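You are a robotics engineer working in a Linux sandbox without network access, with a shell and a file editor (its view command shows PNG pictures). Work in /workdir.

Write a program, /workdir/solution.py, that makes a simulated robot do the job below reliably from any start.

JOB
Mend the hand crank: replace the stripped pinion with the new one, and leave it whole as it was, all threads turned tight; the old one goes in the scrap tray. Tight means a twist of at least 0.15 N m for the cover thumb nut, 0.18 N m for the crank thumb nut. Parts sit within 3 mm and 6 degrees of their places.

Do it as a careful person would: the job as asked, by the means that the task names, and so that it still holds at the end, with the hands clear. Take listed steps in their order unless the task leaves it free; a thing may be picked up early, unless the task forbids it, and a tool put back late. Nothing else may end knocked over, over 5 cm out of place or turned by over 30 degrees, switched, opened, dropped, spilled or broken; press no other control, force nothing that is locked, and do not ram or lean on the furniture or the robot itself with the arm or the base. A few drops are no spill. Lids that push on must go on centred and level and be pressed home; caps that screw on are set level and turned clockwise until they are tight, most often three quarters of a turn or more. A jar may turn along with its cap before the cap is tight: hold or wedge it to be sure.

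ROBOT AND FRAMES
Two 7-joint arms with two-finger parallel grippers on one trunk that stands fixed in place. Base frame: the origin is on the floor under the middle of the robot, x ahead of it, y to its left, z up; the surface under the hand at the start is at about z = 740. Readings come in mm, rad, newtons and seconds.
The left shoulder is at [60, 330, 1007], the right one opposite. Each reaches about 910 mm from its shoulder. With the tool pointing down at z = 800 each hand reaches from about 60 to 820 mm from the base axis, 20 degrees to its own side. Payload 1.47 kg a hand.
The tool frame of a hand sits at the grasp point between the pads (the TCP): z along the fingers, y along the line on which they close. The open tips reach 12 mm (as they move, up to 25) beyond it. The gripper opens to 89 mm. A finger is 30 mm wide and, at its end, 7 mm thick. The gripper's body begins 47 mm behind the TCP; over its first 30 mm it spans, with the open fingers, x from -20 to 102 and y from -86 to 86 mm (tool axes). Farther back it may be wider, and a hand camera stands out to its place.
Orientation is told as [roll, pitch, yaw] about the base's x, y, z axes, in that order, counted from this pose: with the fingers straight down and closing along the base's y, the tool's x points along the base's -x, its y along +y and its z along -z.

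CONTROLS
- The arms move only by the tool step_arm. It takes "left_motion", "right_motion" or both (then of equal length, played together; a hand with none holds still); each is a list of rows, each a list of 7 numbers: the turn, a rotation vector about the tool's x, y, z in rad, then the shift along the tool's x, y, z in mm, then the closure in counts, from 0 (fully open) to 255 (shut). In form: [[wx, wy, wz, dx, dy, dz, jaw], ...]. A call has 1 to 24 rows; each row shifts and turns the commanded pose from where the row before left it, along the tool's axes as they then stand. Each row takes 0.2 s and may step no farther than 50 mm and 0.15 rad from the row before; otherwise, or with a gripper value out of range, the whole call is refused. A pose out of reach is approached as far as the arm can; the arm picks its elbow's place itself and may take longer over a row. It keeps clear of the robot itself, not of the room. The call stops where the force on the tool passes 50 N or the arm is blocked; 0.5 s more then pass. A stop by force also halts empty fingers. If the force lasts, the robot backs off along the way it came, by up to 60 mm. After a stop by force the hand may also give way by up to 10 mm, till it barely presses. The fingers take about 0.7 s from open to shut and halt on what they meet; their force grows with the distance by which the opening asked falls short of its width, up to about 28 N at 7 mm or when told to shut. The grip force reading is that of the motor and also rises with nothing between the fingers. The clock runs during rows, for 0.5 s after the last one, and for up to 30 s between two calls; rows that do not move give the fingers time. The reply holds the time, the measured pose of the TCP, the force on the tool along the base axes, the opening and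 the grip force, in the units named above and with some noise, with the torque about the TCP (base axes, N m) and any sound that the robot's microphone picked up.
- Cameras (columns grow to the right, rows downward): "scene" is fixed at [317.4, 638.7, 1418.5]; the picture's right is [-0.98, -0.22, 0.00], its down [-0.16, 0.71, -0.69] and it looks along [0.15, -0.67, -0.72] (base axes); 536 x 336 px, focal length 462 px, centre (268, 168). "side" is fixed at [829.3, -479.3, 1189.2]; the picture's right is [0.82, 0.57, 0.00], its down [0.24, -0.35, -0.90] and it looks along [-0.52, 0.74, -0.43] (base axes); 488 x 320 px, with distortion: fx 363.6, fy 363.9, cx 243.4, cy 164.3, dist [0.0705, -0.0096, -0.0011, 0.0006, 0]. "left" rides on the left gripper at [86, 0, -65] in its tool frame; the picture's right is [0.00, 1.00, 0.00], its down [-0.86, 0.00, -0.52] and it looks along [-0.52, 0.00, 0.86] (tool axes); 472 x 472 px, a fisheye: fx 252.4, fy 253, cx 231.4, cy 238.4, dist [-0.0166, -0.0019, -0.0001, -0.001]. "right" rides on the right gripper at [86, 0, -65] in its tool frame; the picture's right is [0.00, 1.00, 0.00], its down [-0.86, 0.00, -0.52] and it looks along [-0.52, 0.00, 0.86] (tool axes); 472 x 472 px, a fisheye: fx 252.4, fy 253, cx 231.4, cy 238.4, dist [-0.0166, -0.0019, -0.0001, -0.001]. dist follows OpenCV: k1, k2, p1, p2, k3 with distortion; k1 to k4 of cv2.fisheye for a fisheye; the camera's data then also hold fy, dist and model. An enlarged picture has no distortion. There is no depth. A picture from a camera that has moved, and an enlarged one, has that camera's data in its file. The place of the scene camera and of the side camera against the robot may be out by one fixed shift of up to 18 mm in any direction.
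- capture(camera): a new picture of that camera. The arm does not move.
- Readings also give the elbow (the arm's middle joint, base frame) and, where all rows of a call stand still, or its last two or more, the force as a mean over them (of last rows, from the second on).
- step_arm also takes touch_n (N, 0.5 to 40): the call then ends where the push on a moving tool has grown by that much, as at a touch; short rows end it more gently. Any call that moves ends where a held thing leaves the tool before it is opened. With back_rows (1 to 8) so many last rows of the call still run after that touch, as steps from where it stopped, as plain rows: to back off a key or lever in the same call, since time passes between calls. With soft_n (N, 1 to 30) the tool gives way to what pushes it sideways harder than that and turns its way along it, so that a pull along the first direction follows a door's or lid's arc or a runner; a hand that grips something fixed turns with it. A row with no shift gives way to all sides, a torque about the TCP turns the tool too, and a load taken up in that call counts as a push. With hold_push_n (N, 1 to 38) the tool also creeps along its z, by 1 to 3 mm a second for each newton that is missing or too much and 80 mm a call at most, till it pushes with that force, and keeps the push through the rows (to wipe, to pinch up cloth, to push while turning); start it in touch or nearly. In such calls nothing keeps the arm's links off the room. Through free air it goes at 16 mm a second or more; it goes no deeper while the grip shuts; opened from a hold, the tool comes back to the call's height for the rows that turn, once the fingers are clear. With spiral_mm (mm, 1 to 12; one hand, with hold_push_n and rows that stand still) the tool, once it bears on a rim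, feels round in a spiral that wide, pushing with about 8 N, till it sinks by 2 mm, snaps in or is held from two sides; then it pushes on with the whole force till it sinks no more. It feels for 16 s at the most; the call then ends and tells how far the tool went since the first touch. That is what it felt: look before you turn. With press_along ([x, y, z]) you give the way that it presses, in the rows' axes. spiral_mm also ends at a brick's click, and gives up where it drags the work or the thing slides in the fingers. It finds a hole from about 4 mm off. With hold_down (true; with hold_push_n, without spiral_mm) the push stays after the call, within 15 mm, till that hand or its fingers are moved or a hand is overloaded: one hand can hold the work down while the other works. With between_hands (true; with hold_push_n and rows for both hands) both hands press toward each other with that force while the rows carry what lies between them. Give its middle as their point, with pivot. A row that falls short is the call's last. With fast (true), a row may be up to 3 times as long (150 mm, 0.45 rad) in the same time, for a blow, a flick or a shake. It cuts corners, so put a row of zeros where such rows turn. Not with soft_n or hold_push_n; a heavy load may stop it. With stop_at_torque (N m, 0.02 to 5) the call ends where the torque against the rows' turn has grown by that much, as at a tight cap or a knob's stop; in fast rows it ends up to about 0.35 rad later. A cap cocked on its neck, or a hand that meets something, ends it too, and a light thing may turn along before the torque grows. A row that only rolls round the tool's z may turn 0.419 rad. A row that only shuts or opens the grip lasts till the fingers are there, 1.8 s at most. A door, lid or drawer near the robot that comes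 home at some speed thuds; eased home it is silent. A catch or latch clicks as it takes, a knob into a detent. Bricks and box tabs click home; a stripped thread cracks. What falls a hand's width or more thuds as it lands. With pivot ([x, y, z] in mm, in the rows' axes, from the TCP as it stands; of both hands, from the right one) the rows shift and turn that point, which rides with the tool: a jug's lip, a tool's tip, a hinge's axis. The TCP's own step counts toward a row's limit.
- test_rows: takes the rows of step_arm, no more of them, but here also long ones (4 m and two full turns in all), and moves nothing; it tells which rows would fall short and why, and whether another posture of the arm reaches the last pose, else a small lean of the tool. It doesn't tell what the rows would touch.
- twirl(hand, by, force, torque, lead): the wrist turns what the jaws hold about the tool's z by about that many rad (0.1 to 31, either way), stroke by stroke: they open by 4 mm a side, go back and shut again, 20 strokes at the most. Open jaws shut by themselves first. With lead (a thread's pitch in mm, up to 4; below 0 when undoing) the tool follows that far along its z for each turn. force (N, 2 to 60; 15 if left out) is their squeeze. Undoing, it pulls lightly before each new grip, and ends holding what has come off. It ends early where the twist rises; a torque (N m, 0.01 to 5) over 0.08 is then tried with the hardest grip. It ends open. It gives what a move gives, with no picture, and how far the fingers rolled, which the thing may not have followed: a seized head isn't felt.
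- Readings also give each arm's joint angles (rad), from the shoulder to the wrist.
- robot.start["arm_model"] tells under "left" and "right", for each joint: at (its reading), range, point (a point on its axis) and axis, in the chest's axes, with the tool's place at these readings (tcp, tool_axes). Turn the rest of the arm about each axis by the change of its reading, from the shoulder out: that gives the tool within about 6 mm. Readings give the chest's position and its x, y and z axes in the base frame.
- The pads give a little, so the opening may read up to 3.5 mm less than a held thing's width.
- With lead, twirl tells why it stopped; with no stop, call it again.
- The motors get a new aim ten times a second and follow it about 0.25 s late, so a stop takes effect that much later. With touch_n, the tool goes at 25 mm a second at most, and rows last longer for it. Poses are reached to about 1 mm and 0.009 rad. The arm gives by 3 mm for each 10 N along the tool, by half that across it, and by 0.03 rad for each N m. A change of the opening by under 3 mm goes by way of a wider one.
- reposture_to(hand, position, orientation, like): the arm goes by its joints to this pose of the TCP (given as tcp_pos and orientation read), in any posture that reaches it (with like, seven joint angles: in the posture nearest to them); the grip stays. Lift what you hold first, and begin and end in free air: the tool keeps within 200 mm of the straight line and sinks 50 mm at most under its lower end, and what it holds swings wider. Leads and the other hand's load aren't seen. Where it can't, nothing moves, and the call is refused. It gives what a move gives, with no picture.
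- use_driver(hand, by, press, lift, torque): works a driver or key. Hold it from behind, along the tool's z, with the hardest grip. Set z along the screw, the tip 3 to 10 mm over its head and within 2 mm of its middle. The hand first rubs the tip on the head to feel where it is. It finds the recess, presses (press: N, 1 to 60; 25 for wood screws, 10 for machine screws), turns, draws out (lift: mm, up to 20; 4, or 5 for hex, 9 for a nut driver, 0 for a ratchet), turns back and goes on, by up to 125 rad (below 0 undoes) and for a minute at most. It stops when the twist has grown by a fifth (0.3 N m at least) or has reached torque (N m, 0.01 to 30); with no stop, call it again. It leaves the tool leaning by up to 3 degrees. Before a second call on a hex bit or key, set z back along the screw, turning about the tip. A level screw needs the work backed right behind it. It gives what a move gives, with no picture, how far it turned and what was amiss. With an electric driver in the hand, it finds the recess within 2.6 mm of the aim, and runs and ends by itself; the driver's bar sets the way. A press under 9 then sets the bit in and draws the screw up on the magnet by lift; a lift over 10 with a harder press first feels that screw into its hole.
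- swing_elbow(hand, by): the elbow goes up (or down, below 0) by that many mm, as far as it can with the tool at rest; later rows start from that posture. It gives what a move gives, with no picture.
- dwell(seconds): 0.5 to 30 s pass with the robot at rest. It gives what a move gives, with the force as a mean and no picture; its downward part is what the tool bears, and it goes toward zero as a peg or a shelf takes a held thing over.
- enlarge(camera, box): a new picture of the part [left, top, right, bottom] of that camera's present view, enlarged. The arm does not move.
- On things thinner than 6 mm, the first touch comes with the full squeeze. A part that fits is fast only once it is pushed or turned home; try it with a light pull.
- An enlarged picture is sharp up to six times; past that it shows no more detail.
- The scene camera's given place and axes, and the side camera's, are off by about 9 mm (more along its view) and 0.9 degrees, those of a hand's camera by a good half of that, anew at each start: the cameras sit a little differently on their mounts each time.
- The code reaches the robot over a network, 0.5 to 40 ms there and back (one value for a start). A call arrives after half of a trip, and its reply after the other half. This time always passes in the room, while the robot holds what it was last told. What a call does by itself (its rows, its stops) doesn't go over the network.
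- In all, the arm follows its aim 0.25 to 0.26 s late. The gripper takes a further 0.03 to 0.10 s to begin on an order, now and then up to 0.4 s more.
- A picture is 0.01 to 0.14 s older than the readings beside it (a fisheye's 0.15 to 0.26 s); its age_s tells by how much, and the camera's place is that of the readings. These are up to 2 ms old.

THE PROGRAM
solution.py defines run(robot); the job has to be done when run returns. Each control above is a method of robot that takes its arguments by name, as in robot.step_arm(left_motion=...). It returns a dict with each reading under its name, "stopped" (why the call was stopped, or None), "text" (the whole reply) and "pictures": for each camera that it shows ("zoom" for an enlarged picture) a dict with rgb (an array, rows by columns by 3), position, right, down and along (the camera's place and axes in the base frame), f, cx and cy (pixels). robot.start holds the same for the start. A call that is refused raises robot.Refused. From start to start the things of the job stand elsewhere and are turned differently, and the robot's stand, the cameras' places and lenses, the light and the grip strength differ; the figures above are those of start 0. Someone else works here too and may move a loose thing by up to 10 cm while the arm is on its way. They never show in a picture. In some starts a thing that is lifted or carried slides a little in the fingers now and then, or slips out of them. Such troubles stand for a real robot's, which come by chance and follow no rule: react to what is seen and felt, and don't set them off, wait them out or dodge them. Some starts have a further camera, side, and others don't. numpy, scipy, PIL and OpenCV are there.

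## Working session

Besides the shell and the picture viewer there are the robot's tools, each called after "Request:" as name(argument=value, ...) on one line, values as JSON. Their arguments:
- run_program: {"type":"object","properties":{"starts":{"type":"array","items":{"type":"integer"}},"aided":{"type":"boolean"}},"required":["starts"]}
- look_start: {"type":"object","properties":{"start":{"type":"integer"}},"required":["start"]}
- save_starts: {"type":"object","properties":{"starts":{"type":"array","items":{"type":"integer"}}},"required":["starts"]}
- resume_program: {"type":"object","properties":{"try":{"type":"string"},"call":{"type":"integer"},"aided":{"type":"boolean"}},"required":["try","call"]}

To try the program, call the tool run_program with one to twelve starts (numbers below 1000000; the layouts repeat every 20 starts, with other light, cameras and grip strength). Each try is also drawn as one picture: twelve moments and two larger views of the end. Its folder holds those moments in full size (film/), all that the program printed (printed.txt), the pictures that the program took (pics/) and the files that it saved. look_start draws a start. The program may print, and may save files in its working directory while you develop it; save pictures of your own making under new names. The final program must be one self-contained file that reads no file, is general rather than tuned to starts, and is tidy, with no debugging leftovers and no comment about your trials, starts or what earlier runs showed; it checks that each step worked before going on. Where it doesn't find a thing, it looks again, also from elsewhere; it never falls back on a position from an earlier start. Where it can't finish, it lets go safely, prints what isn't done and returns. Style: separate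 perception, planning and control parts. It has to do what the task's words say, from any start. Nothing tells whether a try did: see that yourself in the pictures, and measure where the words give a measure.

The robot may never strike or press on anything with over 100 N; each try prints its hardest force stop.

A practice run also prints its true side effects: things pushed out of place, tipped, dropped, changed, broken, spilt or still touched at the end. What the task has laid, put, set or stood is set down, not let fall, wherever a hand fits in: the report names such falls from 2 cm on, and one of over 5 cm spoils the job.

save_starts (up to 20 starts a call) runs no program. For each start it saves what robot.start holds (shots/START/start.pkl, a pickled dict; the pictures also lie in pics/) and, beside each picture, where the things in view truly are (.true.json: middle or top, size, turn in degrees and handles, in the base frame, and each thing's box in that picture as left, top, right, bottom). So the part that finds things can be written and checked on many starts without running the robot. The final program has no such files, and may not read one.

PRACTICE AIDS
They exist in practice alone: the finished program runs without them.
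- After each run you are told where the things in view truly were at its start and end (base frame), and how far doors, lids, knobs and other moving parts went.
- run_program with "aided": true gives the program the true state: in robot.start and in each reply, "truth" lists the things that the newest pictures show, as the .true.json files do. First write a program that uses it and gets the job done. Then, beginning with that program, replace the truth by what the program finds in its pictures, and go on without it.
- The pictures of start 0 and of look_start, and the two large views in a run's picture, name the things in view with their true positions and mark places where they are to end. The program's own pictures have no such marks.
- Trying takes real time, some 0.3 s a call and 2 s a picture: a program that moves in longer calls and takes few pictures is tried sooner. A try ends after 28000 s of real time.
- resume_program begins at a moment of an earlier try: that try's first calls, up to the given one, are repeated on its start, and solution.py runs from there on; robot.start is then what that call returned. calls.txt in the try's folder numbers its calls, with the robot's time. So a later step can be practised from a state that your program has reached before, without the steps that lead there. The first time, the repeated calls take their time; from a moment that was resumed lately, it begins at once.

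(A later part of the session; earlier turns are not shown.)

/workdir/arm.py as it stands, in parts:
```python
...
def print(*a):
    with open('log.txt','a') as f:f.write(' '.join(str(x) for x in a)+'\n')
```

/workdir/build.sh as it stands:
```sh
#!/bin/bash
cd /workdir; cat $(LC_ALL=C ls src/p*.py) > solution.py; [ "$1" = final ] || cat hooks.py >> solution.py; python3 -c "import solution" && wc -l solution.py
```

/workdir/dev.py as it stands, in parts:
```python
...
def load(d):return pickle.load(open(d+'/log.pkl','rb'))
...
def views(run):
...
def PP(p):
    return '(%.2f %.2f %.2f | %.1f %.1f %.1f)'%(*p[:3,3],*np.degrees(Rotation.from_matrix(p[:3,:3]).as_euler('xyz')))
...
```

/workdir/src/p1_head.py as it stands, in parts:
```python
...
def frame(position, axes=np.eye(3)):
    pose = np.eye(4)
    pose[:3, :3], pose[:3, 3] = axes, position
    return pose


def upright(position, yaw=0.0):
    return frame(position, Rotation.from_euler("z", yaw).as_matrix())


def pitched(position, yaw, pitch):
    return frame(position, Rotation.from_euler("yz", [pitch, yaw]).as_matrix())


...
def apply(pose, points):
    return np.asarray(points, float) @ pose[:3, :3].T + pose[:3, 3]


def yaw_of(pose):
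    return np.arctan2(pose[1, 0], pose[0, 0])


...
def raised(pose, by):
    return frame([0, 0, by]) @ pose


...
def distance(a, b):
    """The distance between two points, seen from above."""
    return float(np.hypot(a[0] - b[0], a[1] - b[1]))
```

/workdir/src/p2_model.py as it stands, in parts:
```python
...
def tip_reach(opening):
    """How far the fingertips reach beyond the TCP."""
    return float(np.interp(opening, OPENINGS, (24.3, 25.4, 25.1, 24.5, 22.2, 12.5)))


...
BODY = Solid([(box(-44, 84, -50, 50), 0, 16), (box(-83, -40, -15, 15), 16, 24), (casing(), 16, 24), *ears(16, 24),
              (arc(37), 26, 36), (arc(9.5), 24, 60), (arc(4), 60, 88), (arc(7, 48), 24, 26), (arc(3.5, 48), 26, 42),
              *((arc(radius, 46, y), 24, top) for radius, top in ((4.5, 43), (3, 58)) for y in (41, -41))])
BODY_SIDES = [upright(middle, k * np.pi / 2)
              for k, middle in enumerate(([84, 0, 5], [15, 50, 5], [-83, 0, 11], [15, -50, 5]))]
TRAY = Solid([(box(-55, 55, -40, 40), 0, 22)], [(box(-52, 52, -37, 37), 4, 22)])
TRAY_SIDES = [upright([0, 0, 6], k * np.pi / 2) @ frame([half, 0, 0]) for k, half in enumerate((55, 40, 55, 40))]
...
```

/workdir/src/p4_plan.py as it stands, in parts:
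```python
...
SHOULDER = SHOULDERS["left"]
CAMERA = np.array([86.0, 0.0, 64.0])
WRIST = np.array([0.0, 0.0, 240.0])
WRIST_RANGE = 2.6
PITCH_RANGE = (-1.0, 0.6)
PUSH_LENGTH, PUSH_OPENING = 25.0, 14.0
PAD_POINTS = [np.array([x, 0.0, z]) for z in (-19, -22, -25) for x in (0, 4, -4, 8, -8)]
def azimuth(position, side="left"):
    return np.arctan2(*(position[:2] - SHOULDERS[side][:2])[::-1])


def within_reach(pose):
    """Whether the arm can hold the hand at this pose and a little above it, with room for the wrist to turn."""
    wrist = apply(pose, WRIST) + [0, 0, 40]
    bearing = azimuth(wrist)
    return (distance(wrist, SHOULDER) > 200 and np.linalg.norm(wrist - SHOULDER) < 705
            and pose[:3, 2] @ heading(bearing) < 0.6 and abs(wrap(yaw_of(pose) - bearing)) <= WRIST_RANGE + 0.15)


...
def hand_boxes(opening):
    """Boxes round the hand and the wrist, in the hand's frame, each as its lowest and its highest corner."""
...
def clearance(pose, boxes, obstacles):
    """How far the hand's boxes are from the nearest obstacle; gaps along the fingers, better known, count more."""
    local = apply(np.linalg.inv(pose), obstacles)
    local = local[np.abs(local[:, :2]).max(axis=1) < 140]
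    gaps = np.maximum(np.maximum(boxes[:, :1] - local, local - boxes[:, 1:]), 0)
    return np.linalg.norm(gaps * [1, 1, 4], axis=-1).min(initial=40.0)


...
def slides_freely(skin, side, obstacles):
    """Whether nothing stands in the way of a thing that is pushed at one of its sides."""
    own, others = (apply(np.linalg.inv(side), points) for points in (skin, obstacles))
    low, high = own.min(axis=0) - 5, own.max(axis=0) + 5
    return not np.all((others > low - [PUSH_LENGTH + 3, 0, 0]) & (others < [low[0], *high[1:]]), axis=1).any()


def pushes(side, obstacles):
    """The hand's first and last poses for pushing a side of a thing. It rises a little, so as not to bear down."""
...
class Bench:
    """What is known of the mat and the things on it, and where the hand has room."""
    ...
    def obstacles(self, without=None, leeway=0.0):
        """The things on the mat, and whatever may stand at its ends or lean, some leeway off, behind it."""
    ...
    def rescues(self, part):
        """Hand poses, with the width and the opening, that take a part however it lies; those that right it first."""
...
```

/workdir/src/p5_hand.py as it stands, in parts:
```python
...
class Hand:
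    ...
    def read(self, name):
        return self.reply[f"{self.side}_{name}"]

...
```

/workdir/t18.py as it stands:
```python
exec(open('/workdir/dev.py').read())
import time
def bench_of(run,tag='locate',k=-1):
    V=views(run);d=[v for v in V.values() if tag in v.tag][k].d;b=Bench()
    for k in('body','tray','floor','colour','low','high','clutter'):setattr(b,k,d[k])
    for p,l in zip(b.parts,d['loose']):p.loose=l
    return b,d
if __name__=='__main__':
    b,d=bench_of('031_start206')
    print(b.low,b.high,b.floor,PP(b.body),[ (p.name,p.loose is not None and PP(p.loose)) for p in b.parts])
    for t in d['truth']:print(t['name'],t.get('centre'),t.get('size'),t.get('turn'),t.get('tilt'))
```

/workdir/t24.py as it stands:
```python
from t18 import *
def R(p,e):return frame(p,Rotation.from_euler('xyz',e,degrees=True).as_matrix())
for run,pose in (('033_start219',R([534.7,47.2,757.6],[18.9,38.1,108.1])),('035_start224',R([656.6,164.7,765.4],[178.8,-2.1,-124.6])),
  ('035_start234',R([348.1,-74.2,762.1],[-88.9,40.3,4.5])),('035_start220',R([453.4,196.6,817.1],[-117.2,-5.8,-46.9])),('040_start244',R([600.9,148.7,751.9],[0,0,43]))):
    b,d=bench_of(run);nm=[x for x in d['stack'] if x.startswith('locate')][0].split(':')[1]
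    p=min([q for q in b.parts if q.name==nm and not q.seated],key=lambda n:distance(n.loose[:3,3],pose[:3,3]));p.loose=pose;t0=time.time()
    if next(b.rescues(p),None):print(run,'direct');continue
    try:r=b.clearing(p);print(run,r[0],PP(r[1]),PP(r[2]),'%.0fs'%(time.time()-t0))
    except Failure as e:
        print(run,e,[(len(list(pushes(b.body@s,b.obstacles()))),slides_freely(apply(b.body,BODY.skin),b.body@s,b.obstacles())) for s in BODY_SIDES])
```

```bash
cd /workdir && grep -n "SIDES" -A3 src/p2_model.py; for r in 244 245 253; do echo == $r; grep -E "CHAOS|!!|clearing|< locate|=====|END" runs/041_start$r/log.txt | tail -22 | cut -c1-230; done
cat > t27.py <<'E'
from t18 import *
def R(p,e):return frame(p,Rotation.from_euler('xyz',e,degrees=True).as_matrix())
for run,pose in (('041_start245',R([542.9,210.8,756.3],[-20.9,-21.4,-66.6])),('041_start253',R([449.2,-107.0,751.5],[0,0,0]))):
    V=views(run);last=list(V.values())[-1]
    b,d=bench_of(run,'make_room');nm=[x for x in d['stack'] if x.startswith('make_room')][0].split(':')[1]
    p=min([q for q in b.parts if q.name==nm and not q.seated],key=lambda n:distance(n.loose[:3,3],pose[:3,3]))
    print(run,'body',PP(b.body),'tray',PP(b.tray),'part',PP(p.loose),'rel',PP(np.linalg.inv(b.body)@p.loose),'reltray',PP(np.linalg.inv(b.tray)@p.loose))
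    print([(q.name,PP(np.linalg.inv(b.body)@q.loose)) for q in b.parts if not q.seated], 'tray rel',PP(np.linalg.inv(b.body)@b.tray))
    ob=b.obstacles()
    for thing,solid,sides in (("tray", TRAY, TRAY_SIDES), ("body", BODY, BODY_SIDES)):
        pose=getattr(b,thing)
        for s in sides:
            side=pose@s;after=copy(b);setattr(after,thing,frame(-PUSH_LENGTH*side[:3,0])@pose)
            print(thing,PP(s),len(list(pushes(side,ob))),slides_freely(apply(pose,solid.skin),side,ob),bool(next(after.rescues(p),None)))
E
python3 t27.py
```

```text
243:BODY_SIDES = [upright(middle, k * np.pi / 2)
244-              for k, middle in enumerate(([84, 0, 5], [15, 50, 5], [-83, 0, 11], [15, -50, 5]))]
245-TRAY = Solid([(box(-55, 55, -40, 40), 0, 22)], [(box(-52, 52, -37, 37), 4, 22)])
246:TRAY_SIDES = [upright([0, 0, 6], k * np.pi / 2) @ frame([half, 0, 0]) for k, half in enumerate((55, 40, 55, 40))]
247-TRAY_SIZE = np.array([110.0, 80.0, 22.0])
248-TRAY_FLOOR = 4.0
249-MAT_THICKNESS = 12.0
== 244
   0.0 #0 ===== 0 finding the things cpu 1
  53.6 #40 ===== 1 taking off the crank thumb nut cpu 4
 163.7 #113    CHAOS drop crank thumb nut corner (-59.1 -30.5 71.5 | -0.1 0.0 90.2)
 166.7 #115    !! set_down Lost chaos in take_off/park/set_down
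 195.9 #138  < locate  = (595.3 158.1 751.6 | -0.6 -2.3 12.0)
 232.4 #145    < clearing crank thumb nut = [body (649.0 75.2 752.0 | 0.0 0.0 -75.8) (613.7 215.2 788.8 | 0.0 17.2 104.2) (623.2 177.4 791.8 | 0.0 17.2 104.2)]
 267.9 #161   !! rescue Lost the crank thumb nut may have moved in recover/rescue
 293.2 #183  < locate  = (595.3 157.9 751.5 | -0.2 -1.1 -26.0)
 323.5 #202 ===== 2 taking off the crank arm cpu 41
 351.3 #226 ===== 3 taking off the cover thumb nut cpu 41
 355.6 #230    !! reach_for Failure the hand can't get at the cover thumb nut in take_off/unscrew/reach_for
 359.0 #233 END cpu 41
== 245
   0.0 #0 ===== 0 finding the things cpu 1
  52.3 #40 ===== 1 taking off the crank thumb nut cpu 4
 150.4 #117 ===== 2 taking off the crank arm cpu 5
 181.7 #142 ===== 3 taking off the cover thumb nut cpu 5
 281.6 #220 ===== 4 taking off the cover thumb nut cpu 6
 387.3 #292    CHAOS drop cover thumb nut corner (-56.7 -28.2 21.3 | 0.0 0.0 29.9)
 390.6 #294    !! set_down Lost chaos in take_off/park/set_down
 419.2 #318  < locate  = (542.9 210.8 756.3 | -20.9 -21.4 -66.6)
 442.8 #324     !! clearing Failure the hand can't get at the cover thumb nut in recover/rescue/make_room/clearing
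 445.1 #326 END cpu 25
== 253
   0.0 #0 ===== 0 finding the things cpu 1
  53.6 #40 ===== 1 taking off the crank thumb nut cpu 4
 154.3 #117 ===== 2 taking off the crank arm cpu 5
 182.9 #141 ===== 3 taking off the cover thumb nut cpu 6
 287.4 #213    CHAOS drop cover thumb nut corner (-57.4 -28.5 22.3 | -0.2 0.1 30.2)
 290.5 #215    !! set_down Lost chaos in take_off/park/set_down
 319.5 #239  < locate  = (363.4 56.6 751.4 | 0.2 2.1 179.0)
 354.6 #245    < clearing cover thumb nut = [body (425.2 -5.4 751.9 | 0.0 0.0 -64.0) (365.1 117.7 788.0 | 0.0 0.0 116.0) (382.2 82.7 791.0 | 0.0 0.0 116.0)]
 384.5 #260   !! rescue Lost the cover thumb nut may have moved in recover/rescue
 411.3 #282  < locate  = (363.5 56.5 751.5 | -0.6 -1.8 1.9)
 443.7 #301 ===== 4 taking off the cover thumb nut cpu 40
 554.8 #380 ===== 5 taking off the gear cover cpu 41
 585.5 #404 ===== 6 scrapping the stripped pinion cpu 42
 611.2 #423   CHAOS drop stripped pinion corner (63.0 -6.4 27.8 | -0.7 -57.5 -89.3)
 614.3 #425   !! set_down Lost chaos in scrap/set_down
 645.8 #450  < locate  = (449.2 -107.0 751.5 | 0.5 -0.8 67.6)
 673.4 #459     !! clearing Failure the hand can't get at the stripped pinion in recover/rescue/make_room/clearing
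 705.7 #461 END cpu 88
041_start245 body (540.01 149.75 752.00 | 0.0 0.0 -122.2) tray (363.83 70.46 752.00 | 0.0 0.0 148.0) part (542.93 210.80 756.35 | -20.9 -21.4 -66.6) rel (-53.23 -30.04 4.35 | -20.9 -21.4 55.6) reltray (-77.50 -213.93 4.35 | -20.9 -21.4 145.4)
[('crank thumb nut', '(-9.53 -106.42 0.00 | 0.0 0.0 -109.7)'), ('crank arm', '(-104.77 -88.24 0.00 | 0.0 0.0 -0.1)'), ('cover thumb nut', '(129.17 93.68 0.00 | 0.0 0.0 -115.3)'), ('cover thumb nut', '(-53.23 -30.04 4.35 | -20.9 -21.4 55.6)'), ('new pinion', '(249.90 15.46 0.00 | 0.0 0.0 122.2)')] tray rel (160.93 -106.89 0.00 | 0.0 0.0 -89.8)
tray (55.00 0.00 6.00 | 0.0 0.0 0.0) 4 True False
tray (0.00 40.00 6.00 | 0.0 0.0 90.0) 5 True False
tray (-55.00 0.00 6.00 | 0.0 0.0 180.0) 4 True False
tray (-0.00 -40.00 6.00 | 0.0 0.0 -90.0) 5 True False
body (84.00 0.00 5.00 | 0.0 0.0 0.0) 4 False False
body (15.00 50.00 5.00 | 0.0 0.0 90.0) 0 False False
body (-83.00 0.00 11.00 | 0.0 0.0 180.0) 0 True True
body (15.00 -50.00 5.00 | 0.0 0.0 -90.0) 0 False True
041_start253 body (424.81 -4.05 751.90 | 0.0 0.0 -63.6) tray (443.48 -168.32 751.90 | 0.0 0.0 102.5) part (449.16 -107.01 751.90 | 0.0 0.0 67.6) rel (103.06 -23.96 0.00 | 0.0 0.0 131.2) reltray (58.62 -18.84 0.00 | 0.0 0.0 -34.9)
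[('crank thumb nut', '(-44.25 110.31 0.00 | 0.0 0.0 170.9)'), ('crank arm', '(-137.03 81.90 0.00 | 0.0 0.0 -0.5)'), ('cover thumb nut', '(-128.86 9.45 0.00 | 0.0 0.0 20.2)'), ('cover thumb nut', '(19.46 132.76 0.00 | 0.0 0.0 163.9)'), ('gear cover', '(-178.12 188.89 0.00 | 0.0 0.0 0.0)'), ('stripped pinion', '(103.06 -23.96 0.00 | 0.0 0.0 131.2)'), ('new pinion', '(151.64 42.18 0.00 | 0.0 0.0 63.6)')] tray rel (155.46 -56.29 0.00 | 0.0 0.0 166.1)
tray (55.00 0.00 6.00 | 0.0 0.0 0.0) 0 True True
tray (0.00 40.00 6.00 | 0.0 0.0 90.0) 5 True False
tray (-55.00 0.00 6.00 | 0.0 0.0 180.0) 0 False False
tray (-0.00 -40.00 6.00 | 0.0 0.0 -90.0) 0 True False
body (84.00 0.00 5.00 | 0.0 0.0 0.0) 0 True True
body (15.00 50.00 5.00 | 0.0 0.0 90.0) 4 True False
body (-83.00 0.00 11.00 | 0.0 0.0 180.0) 0 False False
body (15.00 -50.00 5.00 | 0.0 0.0 -90.0) 3 True False
```

```bash
cd /workdir && cat src/p2_model.py; ls runs/041_start245 runs/041_start245/film
```

```text
# ================================================================ the things

OPENINGS = (0, 18.5, 26, 36.9, 54, 88.7)


def closure(opening):
    return float(np.interp(opening, OPENINGS, (255, 200, 180, 150, 100, 0)))


def tip_reach(opening):
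    """How far the fingertips reach beyond the TCP."""
    return float(np.interp(opening, OPENINGS, (24.3, 25.4, 25.1, 24.5, 22.2, 12.5)))


@dataclass
class Edges:
    """Points along a thing's edges. Those with a wall are seen only from the side that it faces."""
    points: np.ndarray
    tangents: np.ndarray
    walls: np.ndarray
    lines: np.ndarray
    weights: np.ndarray

    def __add__(self, other):
        return Edges(*(np.concatenate(pair) for pair in zip(vars(self).values(), vars(other).values())))

    def where(self, test):
        keep = test(*self.points.T)
        return Edges(*(values[keep] for values in vars(self).values()))

    def moved(self, pose):
        axes = pose[:3, :3].T
        return Edges(apply(pose, self.points), self.tangents @ axes, self.walls @ axes, self.lines, self.weights)

    def paired(self):
        """These edges and their mirror image across the x axis."""
        return self + self.moved(np.diag([1.0, -1, 1, 1]))

    def facing(self, pose, eye):
        sight = apply(np.linalg.inv(pose), eye) - self.points
        sight /= np.linalg.norm(sight, axis=1, keepdims=True)
        return ~self.walls.any(axis=1) | ((self.walls * sight).sum(axis=1) > 0.1)


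def trace(corners, z, spacing=2.0, wall=False, line=False, weight=1.0):
    """Edges along a chain of corners at height z; with wall, they are seen only from its right."""
    corners = np.asarray(corners, float)
    lengths = np.r_[0, np.cumsum(np.linalg.norm(np.diff(corners, axis=0), axis=1))]
    count = max(round(lengths[-1] / spacing), 1)
    places = (np.arange(count) + 0.5) * lengths[-1] / count

    def at(s):
        return np.column_stack([np.interp(s, lengths, c) for c in corners.T] + [np.full(count, float(z))])

    tangents = at(places + 0.01) - at(places - 0.01)
    tangents /= np.linalg.norm(tangents, axis=1, keepdims=True)
    return Edges(at(places), tangents, wall * np.cross(tangents, [0, 0, 1]), np.full(count, line),
                 np.full(count, weight))


def arc(radius, x=0.0, y=0.0, first=0.0, last=360.0):
    angles = np.radians(np.linspace(first, last, 121))
    return np.column_stack([x + radius * np.cos(angles), y + radius * np.sin(angles)])


def box(x0, x1, y0, y1):
    return np.array([[x0, y0], [x1, y0], [x1, y1], [x0, y1], [x0, y0]], float)


def circle(radius, z, x=0.0, y=0.0, **kind):
    return trace(arc(radius, x, y), z, min(0.3 * radius, 1.5), **kind)


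def casing(inset=0.0):
    """The outline that the cover and the casting under it share, without the ears."""
    corners = np.vstack([arc(18.9 - inset, 48, 0, -61.4, 61.4), arc(41.9 - inset, 0, 0, 61.4, 298.6)])
    return np.vstack([corners, corners[:1]])


EAR = np.vstack([[50.4, 23.5], arc(8.5, 46, 41, -13.7, 166.3), [35.1, 32.3]])


def casing_edges(z):
    return trace(casing(), z).where(lambda x, y, _: (x < 30) | (x > 52)) + trace(EAR, z).paired()


def pinion_edges():
    corners = [[10.65, -1.16], [13.3, -0.6], [13.3, 0.6], [10.65, 1.16], [10.4, 2.55]]
    tooth = reduce(Edges.__add__, (trace(corners[k:k + 2], 12, 3.0) for k in range(4)))
    teeth = reduce(Edges.__add__, (tooth.moved(upright([0, 0, 0], k * np.pi / 9)) for k in range(18)))
    return teeth + circle(7, 16) + circle(4, 16) + circle(8.05, 15.1, wall=True)


def nut_edges(radius, bore):
    return (circle(radius - 0.87, 14) + circle(bore, 14, weight=2.0)
            + circle(radius, 12.8, wall=True) + circle(radius, 4.8, wall=True))


class Solid:
    """A thing made of upright slabs, less some hollows; each is an outline and two heights. Marks are lines on it."""

    def __init__(self, slabs, hollows=(), marks=()):
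        corners = np.vstack([outline for outline, _, _ in slabs])
        self.low = np.floor(np.r_[corners.min(axis=0), 0]) - 2
        high = np.r_[corners.max(axis=0), max(top for _, _, top in slabs)] + 3
        filled = np.zeros((high - self.low).astype(int)[::-1], np.uint8)
        for fill, (outline, bottom, top) in [(1, slab) for slab in slabs] + [(0, hollow) for hollow in hollows]:
            for layer in filled[bottom + 2:top + 2]:
                cv2.fillPoly(layer, [np.round((outline - self.low[:2] - 0.5) * 16).astype(np.int32)], fill, shift=4)
        self.core = binary_erosion(filled).T
        rims = [self._rim(outline, z, side) for outline, *heights in (*slabs, *hollows)
                for z, side in zip(heights, (-1, 1))]
        self.rims = reduce(Edges.__add__, (*rims, *marks))
        self.sides = np.concatenate([self._side(outline, z) for outline, bottom, top in slabs
                                     for z in range(bottom + 1, top, 2)], axis=1)
        inside, surface = (np.argwhere(cells) + self.low + 0.5 for cells in (self.core, (filled.T > 0) & ~self.core))
        self.inner = inside[np.random.default_rng(0).choice(len(inside), 256)]
        self.skin = np.vstack([surface[np.unique(surface // 5, axis=0, return_index=True)[1]], self.rims.points[::2]])
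        self.middle = (self.skin.min(axis=0) + self.skin.max(axis=0)) / 2
        self.radius, self.top = np.hypot(*self.skin[:, :2].T).max(), self.skin[:, 2].max()
        self.extent = np.linalg.norm(self.skin - self.middle, axis=1).max()

    def _rim(self, outline, z, side):
        rim = trace(outline, z, wall=True)
        sharp = ~self.contains(rim.points - 3.5 * rim.walls + [0, 0, 2 * side])
        return replace(rim, walls=0 * rim.walls).where(lambda *_: sharp)

    @staticmethod
    def _side(outline, z):
        """Points round an outline, with the ways that the wall faces before and after each."""
        ring = trace(outline, z, wall=True)
        return (ring.points + np.roll(ring.points, 1, axis=0)) / 2, np.roll(ring.walls, 1, axis=0), ring.walls

    def foot(self, pose):
        """The point under the middle of the solid at that pose, as low as its lowest."""
        return at_height(apply(pose, self.middle), apply(pose, self.skin)[:, 2].min())

    def contains(self, points):
        cells = np.clip(points - self.low, 0, np.array(self.core.shape) - 1).astype(int)
        return self.core[cells[..., 0], cells[..., 1], cells[..., 2]]

    def hides(self, points, eye):
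        sight = eye - points
        sight /= np.linalg.norm(sight, axis=1, keepdims=True)
        return self.contains(points + np.geomspace(1, 100, 28)[:, None, None] * sight).any(axis=0)

    def contour(self, eye):
        """The rims and the outline that an eye at this point sees."""
        before, after = ((eye - self.sides[0]) * self.sides[1:]).sum(axis=-1) > 0
        points = self.sides[0][before != after]
        ones = np.ones(len(points))
        edges = self.rims + Edges(points, np.outer(ones, [0, 0, 1]), 0 * points, ones < 0, ones)
        return edges.where(lambda *_: ~self.hides(edges.points, eye))


def nut_solid(radius, collar, bore):
    return Solid([(arc(radius), 5, 13), (arc(radius - 0.9), 4, 14), (arc(collar), 0, 4)], [(arc(bore), 0, 14)])


def ears(bottom, top):
    return [(np.vstack([EAR, EAR[:1]]), bottom, top), (np.vstack([EAR, EAR[:1]])[::-1] * [1, -1], bottom, top)]


def across(centre, width, step=180.0, first=0.0):
    """Level grips through a point of a part, every so many degrees: their frames (closing along y) and width."""
    return [(upright(centre, np.radians(angle)), width) for angle in np.arange(first, first + 360, step)]


def edgewise(centre, thickness, step=180.0):
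    """Grips like those across, but on a part's top and bottom: they can move it, though not right it."""
    return [(grip @ twist([0, 0, 0, roll, 0, 0]), width)
            for grip, width in across(centre, thickness, step) for roll in (np.pi / 2, -np.pi / 2)]


@dataclass(eq=False)
class Shape:
    """A kind of part. Its origin is at the foot of its bore, and x points from the axle to the pinion."""
    edges: Edges  # the exact ones, seen from above
    solid: Solid
    grips: list  # for taking it however it lies
    grip: np.ndarray  # the hand's pose for working with it
    width: float  # between the fingers, in that grip
    period: float  # the turn after which it fits again, 0 if it is round
    entry: float  # how far over its seat it begins to slide on
    lead: float = 0.0  # of its thread
    torque: float = 0.0  # at which it is tight
    stance: np.ndarray = field(default_factory=lambda: np.eye(4))  # how it rests on the mat
    hue: tuple = (0.24, 0.18)  # less the mat's; grey unless given
    whole: float = 1.0  # the share of its outline that is not worn away

    @property
    def small(self):
        return self.solid.radius < 20


STUDS = (upright([46, 41, 0]), upright([46, -41, 0]))
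THREAD_TURNS = 6
BRASS, BROWN = (0.38, -0.38), (0.67, -0.08)

CRANK_NUT = Shape(nut_edges(13.2, 4.27), nut_solid(13.2, 7.6, 4.3),
                  across([0, 0, 9], 26.7, 15) + edgewise([0, 0, 7], 14.0, 90),
                  grip=upright([0, 0, 28]), width=26.7, period=0, entry=12, lead=1.25, torque=0.18, hue=BRASS)
COVER_NUT = Shape(nut_edges(12.21, 3.28), nut_solid(12.2, 6.8, 3.3),
                  across([0, 0, 9], 24.7, 15) + edgewise([0, 0, 7], 14.0, 90),
                  grip=upright([0, 0, 28]), width=24.7, period=0, entry=11, lead=1.0, torque=0.15)
PINION = Shape(pinion_edges(), Solid([(arc(12.6), 0, 12), (arc(8), 12, 16)], [(arc(4), 0, 16)]),
               across([0, 0, 6], 23.8, 15) + edgewise([0, 0, 8], 16.0, 90),
               grip=upright([5, 0, 28]), width=23.8, period=np.pi / 9, entry=16, hue=BRASS)
STRIPPED_PINION = replace(PINION, hue=BROWN, whole=0.85)
GOLD_LINE = trace(casing(5.45), 23.3, line=True, weight=2.0)
COVER = Shape(GOLD_LINE + casing_edges(23) + circle(3.5, 23, 46, 41).paired() + circle(10.75, 34),
              Solid([(casing(), 0, 23), (arc(17), 23, 34), *ears(19, 23)],
                    [(casing(3), 0, 20), (arc(10.75), 20, 34), *((arc(3.5, 46, y), 19, 23) for y in (41, -41))],
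                    [GOLD_LINE]),
              across([0, 0, 29], 34.0, 15) + across([0, 0, 12], 83.8)
              + across([46, 41, 21], 17.0, first=76.3) + across([46, -41, 21], 17.0, first=-76.3),
              grip=upright([0, 0, 49.5]), width=34.0, period=2 * np.pi, entry=36)
CRANK_ARM = Shape(trace([[11, -11.9], [31.9, -11.9], [31.9, 11.9], [11, 11.9]], 16, 1.5)
                  + trace([[31.9, -10], [31.9, 10]], 5, 1.5, wall=True) + circle(12, 16) + circle(4.25, 16)
                  + trace([[-14, 9.56], [-60, 8.3]], 12).paired() + circle(8, 61.2, -71.9)
                  + trace(arc(6.24, -71.9, 0, -80, 80), 12.8, 1.0, wall=True),
                  Solid([(arc(12.7), 1, 15), (arc(11.7), 0, 16),
                         (np.vstack([[31.7, -12.4], [31.7, 12.4], arc(11.7, 0, 0, 80, -80), [31.7, -12.4]]), 5, 16),
                         (np.vstack([[-6, -10.2], [-6, 10.2], arc(8, -72, 0, 90, 270), [-6, -10.2]]), 5, 12),
                         *((arc(np.interp(z, (10, 28, 44, 60), (6.3, 9.2, 10.7, 8)), -72), z, z + 4)
                           for z in range(12, 60, 4))],
                        [(arc(4.25), 0, 16)]),
                  across([12, 0, 9], 26.0) + across([-30, 0, 8], 19.0) + across([-72, 0, 44], 20.0, 15)
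                  + edgewise([12, 0, 8], 16.0) + edgewise([-36, 0, 8.5], 7.0),
                  grip=upright([12, 0, 28]), width=26.0, period=2 * np.pi, entry=28,
                  stance=twist([0, 0, 0.8, 0, -0.075, 0]))

PLATE_EDGES = trace(box(-43.7, 83.7, -49.8, 49.8), 15.2, 3.0).where(lambda x, y, z: (x > -43) | (abs(y) > 25))
AXLE_EDGES = circle(3, 88)
STUD_EDGES = circle(2, 58, 46, 41).paired()
HUB_EDGES = circle(8.8, 60)
PIN_EDGES = circle(2.45, 42, 48) + circle(7.05, 26, 48).where(lambda x, y, z: x > 44)
GEARBOX_EDGES = casing_edges(24).where(lambda x, y, z: x > -5) + circle(30.9, 36)
BODY = Solid([(box(-44, 84, -50, 50), 0, 16), (box(-83, -40, -15, 15), 16, 24), (casing(), 16, 24), *ears(16, 24),
              (arc(37), 26, 36), (arc(9.5), 24, 60), (arc(4), 60, 88), (arc(7, 48), 24, 26), (arc(3.5, 48), 26, 42),
              *((arc(radius, 46, y), 24, top) for radius, top in ((4.5, 43), (3, 58)) for y in (41, -41))])
BODY_SIDES = [upright(middle, k * np.pi / 2)
              for k, middle in enumerate(([84, 0, 5], [15, 50, 5], [-83, 0, 11], [15, -50, 5]))]
TRAY = Solid([(box(-55, 55, -40, 40), 0, 22)], [(box(-52, 52, -37, 37), 4, 22)])
TRAY_SIDES = [upright([0, 0, 6], k * np.pi / 2) @ frame([half, 0, 0]) for k, half in enumerate((55, 40, 55, 40))]
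TRAY_SIZE = np.array([110.0, 80.0, 22.0])
TRAY_FLOOR = 4.0
MAT_THICKNESS = 12.0


@dataclass(eq=False)
class Part:
    """A part, its seat in the body's frame, and its pose where it lies loose."""
    name: str
    shape: Shape
    seat: np.ndarray
    loose: np.ndarray = None
    held: bool = False

    @property
    def seated(self):
        return self.loose is None and not self.held
runs/041_start245:
calls.txt
ck0.pkl
ck1.pkl
ck2.pkl
ck3.pkl
ck4.pkl
film
film.png
log.txt
printed.txt
solution.py
tumbled.pkl
views.pkl

runs/041_start245/film:
00_0s.png
01_24s.png
02_47s.png
03_71s.png
04_93s.png
05_119s.png
06_150s.png
07_189s.png
08_236s.png
09_293s.png
10_366s.png
11_445s.png
```

```bash
cd /workdir && cat > t28.py <<'E'
from t18 import *
b,d=bench_of('041_start245','make_room');ob=b.obstacles();boxes=hand_boxes(PUSH_OPENING)
print(b.low,b.high)
for s in BODY_SIDES[2:]:
  side=b.body@s
  for turn, pitch in ((0, 0), (np.pi, 0), (0, 0.3), (np.pi, -0.3), (np.pi / 2, 0), (-np.pi / 2, 0)):
    start, end = (side @ pitched([15 + gap, 0, rise + 6 * abs(pitch)], turn, pitch) @ frame([0, 0, tip_reach(PUSH_OPENING)]) for gap, rise in ((14, 0), (-PUSH_LENGTH, 3)))
    print(PP(start),within_reach(start),within_reach(end),[round(clearance(raised(start, by), boxes, ob)) for by in range(0,100,20)],round(clearance(frame(-14 * side[:3, 0]) @ start, boxes[:5], ob)),[round(clearance(start,boxes[k:k+1],ob)) for k in range(len(boxes))])
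E
python3 t28.py; cat t26.py
```

```text
[ 327. -250.] [623. 530.]
(599.66 244.54 788.13 | 0.0 0.0 57.8) True True [3, 16, 27, 38, 40] 13 [20, 3, 13, 22, 34, 14, 14, 14, 14]
(599.66 244.54 788.13 | 0.0 0.0 -122.2) True True [6, 20, 34, 40, 40] 0 [20, 6, 13, 22, 34, 14, 14, 14, 14]
(603.61 250.83 788.81 | 0.0 17.2 57.8) True True [0, 0, 2, 10, 21] 0 [11, 0, 0, 0, 0, 16, 16, 25, 15]
(603.61 250.83 788.81 | 0.0 -17.2 -122.2) True True [0, 0, 6, 21, 32] 0 [11, 29, 0, 0, 0, 16, 16, 15, 25]
(599.66 244.54 788.13 | 0.0 0.0 147.8) True False [6, 31, 40, 40, 40] 32 [29, 40, 26, 31, 34, 14, 22, 6, 26]
(599.66 244.54 788.13 | 0.0 0.0 -32.2) True True [0, 1, 13, 19, 33] 0 [29, 0, 26, 31, 34, 22, 14, 26, 6]
(465.15 179.12 782.13 | 0.0 0.0 147.8) False False [0, 16, 20, 38, 40] 1 [15, 40, 40, 40, 40, 14, 2, 14, 0]
(465.15 179.12 782.13 | 0.0 0.0 -32.2) True True [0, 16, 20, 38, 40] 0 [15, 0, 40, 40, 40, 2, 14, 0, 14]
(458.87 183.08 782.81 | 0.0 17.2 147.8) False False [0, 19, 27, 40, 40] 26 [40, 40, 40, 40, 40, 15, 1, 20, 0]
(458.87 183.08 782.81 | 0.0 -17.2 -32.2) True True [0, 19, 27, 40, 40] 26 [40, 40, 40, 40, 40, 1, 15, 0, 20]
(465.15 179.12 782.13 | 0.0 0.0 -122.2) True True [0, 14, 18, 38, 40] 0 [8, 40, 40, 40, 40, 14, 2, 6, 0]
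(465.15 179.12 782.13 | 0.0 0.0 57.8) True True [0, 14, 18, 38, 40] 0 [8, 40, 40, 40, 40, 2, 14, 0, 6]
from t18 import *
import sys
rng=np.random.default_rng(int(sys.argv[1]));runs=sorted(glob.glob('runs/032_*'));n=dict(all=0,direct=0,body=0,tray=0,none=0)
t0=time.time()
while time.time()-t0<float(sys.argv[2]):
    run=rng.choice(runs);i=rng.choice([2,4,5,7,9,10,12,3,6,8,11])
    try:c=pickle.load(open(f'{run}/ck{i}.pkl','rb'))
    except FileNotFoundError:continue
    b=Bench();vars(b).update(c['bench'])
    for p,d in zip(b.parts,c['parts']):vars(p).update(d)
    p={2:b.crank_nut,3:b.crank_arm,4:b.cover_nuts[0],5:b.cover_nuts[1],6:b.cover,7:b.new_pinion,8:b.cover,9:b.cover_nuts[1],10:b.cover_nuts[0],11:b.crank_arm,12:b.crank_nut}[i]
    s=p.shape.solid;thing=rng.choice(['body','tray'],p=[.8,.2]);T=cKDTree(b.things(without=p))
    roll=rng.choice([0,0,90,180] if p.shape.small else [0,180] if p is b.cover else [0,90,-90])
    rot=frame([0,0,0],Rotation.from_euler('xz',[roll,rng.uniform(0,360)],degrees=True).as_matrix())
    for _ in range(3000):
        q=at_height(getattr(b,thing)[:3,3]+rng.uniform(-160,160,3),b.floor);pose=frame(q-s.foot(rot))@rot;sk=apply(pose,s.skin)
        g=T.query(sk)[0].min()
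        if 1.8<g<9 and np.all(sk[:,:2]>b.low-5) and np.all(sk[:,:2]<b.high+5) and not any(o.contains(apply(np.linalg.inv(at),sk)).any() for o,at in b.solids(without=p)):break
    else:continue
    p.loose=pose;n['all']+=1
    if (roll==0 and b.grasp(p,0) is not None) or next(b.rescues(p),None):n['direct']+=1;continue
    t1=time.time()
    try:r=b.clearing(p)[0]
    except Failure:r='none'
    n[r]+=1;print(run[5:],i,p.name,roll,thing,apply(np.linalg.inv(getattr(b,thing)),q)[:2].round(0),'reach %.0f back %.0f'%(distance(q,SHOULDER),b.high[0]-q[0]),r,'%.0fs'%(time.time()-t1),flush=True)
print(n)
```

```bash
cd /workdir && cat > t29.py <<'E'
from t18 import *
seen={}
for run in sorted(glob.glob('runs/03[2-9]_*'))+sorted(glob.glob('runs/04*')):
    try:c=pickle.load(open(f'{run}/ck1.pkl','rb'))
    except FileNotFoundError:continue
    b=Bench();vars(b).update(c['bench'])
    for p,d in zip(b.parts,c['parts']):vars(p).update(d)
    s=int(run.split('start')[1])
    def R(pose):
        w=apply(pose,WRIST)+[0,0,40];return round(np.linalg.norm(w-SHOULDER))
    seen.setdefault(s%20,[]).append((s,b.body[:2,3].round(0),round(np.degrees(yaw_of(b.body))),[R(b.body@p.seat@p.shape.grip) for p in b.parts[:5]],'tray',b.tray[:2,3].round(0),R(raised(b.tray,32)),'pin',b.new_pinion.loose[:2,3].round(0),R(raised(b.new_pinion.loose,28)),b.low,b.high))
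for k in sorted(seen):
    for r in seen[k][:1 if k!=4 else 3]:print(k,*r)
E
python3 t29.py
```

```text
0 220 [464. 231.] -64 [436, 439, 487, 430, 427] tray [501. -89.] 610 pin [501.  78.] 511 [ 278. -301.] [576. 479.]
1 201 [344. 102.] -74 [386, 391, 437, 396, 377] tray [ 372. -105.] 538 pin [527.   5.] 571 [ 279. -299.] [575. 479.]
2 222 [497. 215.] -114 [470, 464, 498, 418, 463] tray [482. -94.] 601 pin [384.  64.] 423 [ 278. -299.] [576. 481.]
3 223 [490. 311.] -115 [450, 441, 466, 389, 442] tray [315. -33.] 447 pin [419.   4.] 488 [ 278. -200.] [576. 580.]
4 224 [642.  99.] -76 [639, 643, 694, 631, 634] tray [472. -90.] 591 pin [658. -45.] 708 [ 428.   -249.69] [724.   530.31]
4 244 [643.  99.] -76 [640, 644, 694, 631, 634] tray [472. -89.] 590 pin [658. -45.] 708 [ 428. -248.] [724. 530.]
4 244 [643.  99.] -76 [640, 644, 694, 631, 634] tray [473. -89.] 591 pin [658. -45.] 708 [ 428. -248.] [724. 530.]
5 225 [541. 149.] -122 [530, 524, 557, 477, 523] tray [367.  71.] 406 pin [421. -70.] 541 [ 329. -250.] [625. 528.]
6 206 [531. 192.] -122 [508, 501, 530, 452, 501] tray [497. -82.] 603 pin [368. -42.] 485 [ 328. -250.] [624. 528.]
7 207 [631. 143.] -95 [614, 614, 659, 582, 609] tray [508. -46.] 588 pin [696. 262.] 642 [ 427. -150.] [723. 630.]
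8 228 [451. 218.] -87 [427, 426, 472, 399, 418] tray [394. -96.] 544 pin [464.  -5.] 527 [ 317. -199.] [613. 579.]
9 209 [491. 313.] -121 [450, 440, 460, 387, 442] tray [608.  29.] 628 pin [622. 275.] 567 [ 377. -200.] [673. 578.]
10 110 [381.  91.] -53 [420, 427, 467, 447, 412] tray [498. -93.] 612 pin [319. -43.] 457 [ 279. -299.] [575. 481.]
11 111 [624. 321.] -115 [579, 571, 594, 518, 573] tray [507. -97.] 621 pin [688. 164.] 652 [ 428. -201.] [724. 579.]
12 112 [625. 103.] -103 [622, 621, 665, 586, 617] tray [470. -87.] 587 pin [603. 263.] 550 [ 427. -248.] [723. 530.]
13 113 [414.  16.] -64 [490, 497, 541, 512, 483] tray [ 446. -176.] 639 pin [ 530. -123.] 655 [ 328. -348.] [624. 432.]
14 114 [391.  38.] -85 [460, 464, 513, 461, 452] tray [ 363. -124.] 549 pin [557. 115.] 544 [ 328. -348.] [624. 432.]
15 115 [479. 266.] -109 [443, 436, 469, 389, 435] tray [478.  18.] 525 pin [323.  52.] 386 [ 278. -200.] [576. 578.]
16 116 [522. 274.] -42 [483, 489, 536, 494, 476] tray [539. -98.] 645 pin [422.  97.] 434 [ 378. -249.] [674. 529.]
17 117 [541. 171.] -95 [523, 522, 568, 491, 516] tray [430. -63.] 543 pin [374. 143.] 369 [ 328. -199.] [624. 579.]
18 118 [415. 147.] -82 [419, 422, 470, 410, 411] tray [ 390. -107.] 551 pin [533. 143.] 511 [ 278. -248.] [576. 530.]
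19 119 [559.  -6.] -94 [616, 618, 668, 601, 610] tray [ 504. -201.] 694 pin [606. 179.] 569 [ 427. -347.] [723. 431.]
```

```bash
cd /workdir && cat arm.py | head -60; python3 - <<'E'
import pickle,glob,numpy as np
s=pickle.load(open(sorted(glob.glob('/workdir/shots/*/start.pkl'))[0],'rb'))
m=s['arm_model']['left'];print(m)
E
```

```text
import numpy as np, cv2, pickle, os
from scipy.spatial.transform import Rotation

DOWN = np.diag([-1.0, 1.0, -1.0])
OPENINGS = [0, 18.5, 26, 36.9, 54, 88.7]
CLOSURES = [255, 200, 180, 150, 100, 0]
TIP_REACH = [24.3, 25.4, 25.1, 24.5, 22.2, 12.5]
def wrap(a): return (a+np.pi)%(2*np.pi)-np.pi
def tool_axes(angles):
    return Rotation.from_euler('xyz', angles).as_matrix() @ DOWN
def closure(w): return float(np.interp(w,OPENINGS,CLOSURES))
def tip_reach(w): return float(np.interp(w,OPENINGS,TIP_REACH))
class Arm:
    def __init__(self, robot, hand):
        self.robot, self.hand = robot, hand
        self.reply = robot.start
        self.jaw = 0.0
        self.resync()
    def read(self,name): return self.reply[self.hand+'_'+name]
    @property
    def position(self): return np.array(self.read('tcp_pos'),float)
    @property
    def axes(self): return tool_axes(self.read('orientation'))
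    @property
    def wrist(self): return self.read('joint angles')[6]
    def resync(self):
        self.aim=self.position; self.angles=np.array(self.read('orientation'),float); self.doubt=1.5; self.lean_doubt=1.0
    def show(s,tag=''):
        l=s.reply;h=s.hand
        print(tag,'t',l['time_s'],'p',l[h+'_tcp_pos'],'o',l[h+'_orientation'],'F',l[h+'_ft_force'],'T',l[h+'_wrist_torque'],'w',l[h+'_grip_width'],l[h+'_finger_force'],'j7',s.wrist,'elb',l[h+'_elbow'][2],('STOP '+l['stopped'][:110]) if l['stopped'] else '')
    def rows(self,rows,**options):
        self.reply=self.robot.step_arm(**{self.hand+'_motion':[[float(x) for x in r] for r in rows]},**options)
        return self.reply['stopped']
    def turn_to(self,yaw,position):
        sx,sy=60,330 if self.hand=='left' else -330
        swing=wrap(np.arctan2(position[1]-sy,position[0]-sx)-np.arctan2(self.aim[1]-sy,self.aim[0]-sx))
        sign=1 if self.hand=='left' else -1
        turn=wrap(yaw-self.angles[2])
        return min((turn-2*np.pi,turn,turn+2*np.pi),key=lambda t:abs(self.wrist+sign*(t-swing)))
    def line(self,position,yaw=None,pitch=0.,step=45.,near=False,**options):
        position=np.array(position,float)
        turn=0 if yaw is None else (wrap(yaw-self.angles[2]) if near else self.turn_to(yaw,position))
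        a=self.angles;b=np.array([0,pitch,a[2]+turn])
        n=int(max(1,np.ceil(np.linalg.norm(position-self.aim)/step),np.ceil(np.linalg.norm(b-a)/.145)))
        rows=[]
        for i in range(n):
            Ra,Rb=tool_axes(a+(b-a)*i/n),tool_axes(a+(b-a)*(i+1)/n)
            rows.append([*Rotation.from_matrix(Ra.T@Rb).as_rotvec(),*(Ra.T@(position-self.aim)/n),self.jaw])
        start=self.aim;self.aim,self.angles=position,b
        for i in range(0,n,24):
            if self.rows(rows[i:i+24],**options):
                way=position-start
                if np.linalg.norm(b-a)<.02 and 'changed by as much' in self.reply['stopped']:
                    self.aim=start+way*((self.position-start)@way)/(way@way)
                else:self.resync()
                return self.reply['stopped']
        miss=self.position-self.aim;lean=wrap(np.array(self.read('orientation'))-b)
        if np.linalg.norm(miss)>7 or np.abs(lean).max()>.03:
            self.show('  (resync) aim %s'%self.aim.round(1));print(self.reply['text'][-200:]);self.resync();return 'short'
        noise=.2 if 'touch_n' in options else 2.
{'at': [1.16553, -0.71681, -0.64874, 2.16054, -0.40788, 1.5872, -2.50175], 'range': [[-3.05433, 3.05433], [-2.02458, 2.05949], [-3.05433, 3.05433], [-0.05236, 3.15905], [-3.05433, 3.05433], [-1.65806, 3.10669], [-3.05433, 3.05433]], 'point': [[60.0, 330.0, 0.0], [60.0, 330.0, 0.0], [-15.9, 506.9, 220.9], [25.7, 490.4, 248.4], [318.0, 311.4, 324.9], [318.0, 311.4, 324.9], [378.9, 266.1, 227.9]], 'axis': [[0.0, 0.0, -1.0], [0.919, 0.3942, 0.0], [0.259, -0.6038, -0.7539], [0.5527, 0.7328, -0.397], [-0.8024, 0.5966, -0.0158], [0.5967, 0.8025, -0.0003], [0.0007, -0.0001, 1.0]], 'slides': [False, False, False, False, False, False, False], 'tcp': [378.8, 266.1, 78.1], 'tool_axes':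 [[-1.0, -0.0005, 0.0007], [-0.0005, 1.0, 0.0001], [-0.0007, 0.0001, -1.0]]}
```

```bash
cd /workdir && python3 - <<'E'
import re
def sub(f,a,b):
    s=open(f).read();assert s.count(a)==1,(f,a,s.count(a));open(f,'w').write(s.replace(a,b))
sub('src/p2_model.py','TRAY_SIDES = [upright([0, 0, 6], k * np.pi / 2) @ frame([half, 0, 0]) for k, half in enumerate((55, 40, 55, 40))]',
 'TRAY_INSIDES = [upright([0, 0, 8], k * np.pi / 2) @ frame([-half, 0, 0]) for k, half in enumerate((52, 37, 52, 37))]')
sub('src/p4_plan.py','TRAY_SIDES','TRAY_INSIDES')
sub('src/p4_plan.py','''    for turn, pitch in ((0, 0), (np.pi, 0), (0, 0.3), (np.pi, -0.3), (np.pi / 2, 0), (-np.pi / 2, 0)):
''','''    for lean, turn in (*product((0, 0.3, -0.15), (0, np.pi)), (0, np.pi / 2), (0, -np.pi / 2)):
''')
sub('src/p4_plan.py','''        start, end = (side @ pitched([15 + gap, 0, rise + 6 * abs(pitch)], turn, pitch)
''','''        start, end = (side @ pitched([15 + gap, 0, rise + 6 * abs(lean)], turn, lean * np.cos(turn))
''')
sub('src/p4_plan.py','''WRIST = np.array([0.0, 0.0, 240.0])
WRIST_RANGE = 2.6
''','''WRIST = np.array([0.0, 0.0, 240.0])
WRIST_OFFSET, ARM_LENGTH = 76.0, 640.0
WRIST_RANGE = 2.6
''')
sub('src/p4_plan.py','''    bearing = azimuth(wrist)
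    return (distance(wrist, SHOULDER) > 200 and np.linalg.norm(wrist - SHOULDER) < 705
''','''    bearing, (x, y, z) = azimuth(wrist), (wrist - SHOULDER) @ pose[:3, :3]
    return (distance(wrist, SHOULDER) > 200 and np.hypot(np.hypot(x, y) - WRIST_OFFSET, z) < ARM_LENGTH
''')
E
./build.sh; sed -i 's/TRAY_SIDES/TRAY_INSIDES/' t27.py; python3 t27.py | cut -c1-120; python3 t24.py; nproc
(python3 t26.py 1 200 > o0.txt &  python3 t26.py 2 200 > o1.txt; wait); cat o0.txt o1.txt
```

```text
2189 solution.py
041_start245 body (540.01 149.75 752.00 | 0.0 0.0 -122.2) tray (363.83 70.46 752.00 | 0.0 0.0 148.0) part (542.93 210.80
[('crank thumb nut', '(-9.53 -106.42 0.00 | 0.0 0.0 -109.7)'), ('crank arm', '(-104.77 -88.24 0.00 | 0.0 0.0 -0.1)'), ('
tray (-52.00 0.00 8.00 | 0.0 0.0 0.0) 5 True False
tray (-0.00 -37.00 8.00 | 0.0 0.0 90.0) 7 True False
tray (52.00 -0.00 8.00 | 0.0 0.0 180.0) 5 True False
tray (0.00 37.00 8.00 | 0.0 0.0 -90.0) 7 True False
body (84.00 0.00 5.00 | 0.0 0.0 0.0) 5 False False
body (15.00 50.00 5.00 | 0.0 0.0 90.0) 0 False False
body (-83.00 0.00 11.00 | 0.0 0.0 180.0) 1 True True
body (15.00 -50.00 5.00 | 0.0 0.0 -90.0) 0 False True
041_start253 body (424.81 -4.05 751.90 | 0.0 0.0 -63.6) tray (443.48 -168.32 751.90 | 0.0 0.0 102.5) part (449.16 -107.0
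[('crank thumb nut', '(-44.25 110.31 0.00 | 0.0 0.0 170.9)'), ('crank arm', '(-137.03 81.90 0.00 | 0.0 0.0 -0.5)'), ('co
tray (-52.00 0.00 8.00 | 0.0 0.0 0.0) 6 True True
tray (-0.00 -37.00 8.00 | 0.0 0.0 90.0) 8 True False
tray (52.00 -0.00 8.00 | 0.0 0.0 180.0) 8 False False
tray (0.00 37.00 8.00 | 0.0 0.0 -90.0) 7 True False
body (84.00 0.00 5.00 | 0.0 0.0 0.0) 0 True True
body (15.00 50.00 5.00 | 0.0 0.0 90.0) 4 True False
body (-83.00 0.00 11.00 | 0.0 0.0 180.0) 0 False False
body (15.00 -50.00 5.00 | 0.0 0.0 -90.0) 3 True False
033_start219 body (585.11 -7.98 751.90 | 0.0 0.0 -94.1) (472.90 -14.98 782.71 | 0.0 17.2 175.9) 22s
035_start224 body (649.31 76.02 751.90 | 0.0 0.0 -76.1) (616.41 209.01 788.03 | 0.0 0.0 103.9) 7s
035_start234 tray (352.86 -148.81 752.00 | 0.0 0.0 161.6) (358.24 -132.68 785.13 | 0.0 0.0 71.6) 12s
035_start220 direct
040_start244 body (648.68 75.05 752.00 | 0.0 0.0 -75.9) (613.52 215.13 788.81 | 0.0 17.2 104.1) 33s
2
032_start112 8 gear cover 180 tray [-100.  -90.] reach 714 back 193 none 0s
032_start116 4 cover thumb nut 0 body [-71. -30.] reach 390 back 225 body 0s
032_start116 4 cover thumb nut 180 body [-57. -17.] reach 410 back 206 body 1s
032_start110 2 crank thumb nut 0 body [-82.  -4.] reach 321 back 246 body 1s
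032_start115 2 crank thumb nut 90 body [-60.  38.] reach 475 back 41 body 15s
032_start112 2 crank thumb nut 0 body [-69.   8.] reach 611 back 74 body 4s
{'all': 91, 'direct': 85, 'body': 5, 'tray': 0, 'none': 1}
032_start118 5 cover thumb nut 0 body [-61.   8.] reach 374 back 162 body 3s
032_start112 12 crank thumb nut 90 tray [-52. -50.] reach 654 back 220 none 0s
032_start113 2 crank thumb nut 90 body [167.   7.] reach 633 back 130 tray 0s
032_start117 9 cover thumb nut 0 body [-60. -37.] reach 460 back 114 body 0s
032_start110 2 crank thumb nut 0 body [-76.   7.] reach 331 back 234 body 2s
032_start116 10 cover thumb nut 0 body [-75. -11.] reach 400 back 214 body 0s
{'all': 61, 'direct': 55, 'body': 4, 'tray': 1, 'none': 1}
```

```bash
cd /workdir && cat > cfg.json <<'E'
{"chaos":1e-9,"corner":{
"244":{"1":["body",-58,-30,3]},
"245":{"4":["body",-57,-28,3],"6":["tray",0,54,2,-1.0]},
"253":{"3":["body",-57,-29,3],"6":["tray",63,0,2,-1.0]},
"256":{"10":["body",-60,-29,3]},
"257":{"12":["body",-60,29,3]}}}
E
./build.sh; rm -rf runs/*/pics; df -h /workdir | tail -1
```

```text
2189 solution.py
/dev/vda        252G  3.9G   78G   5% /
```

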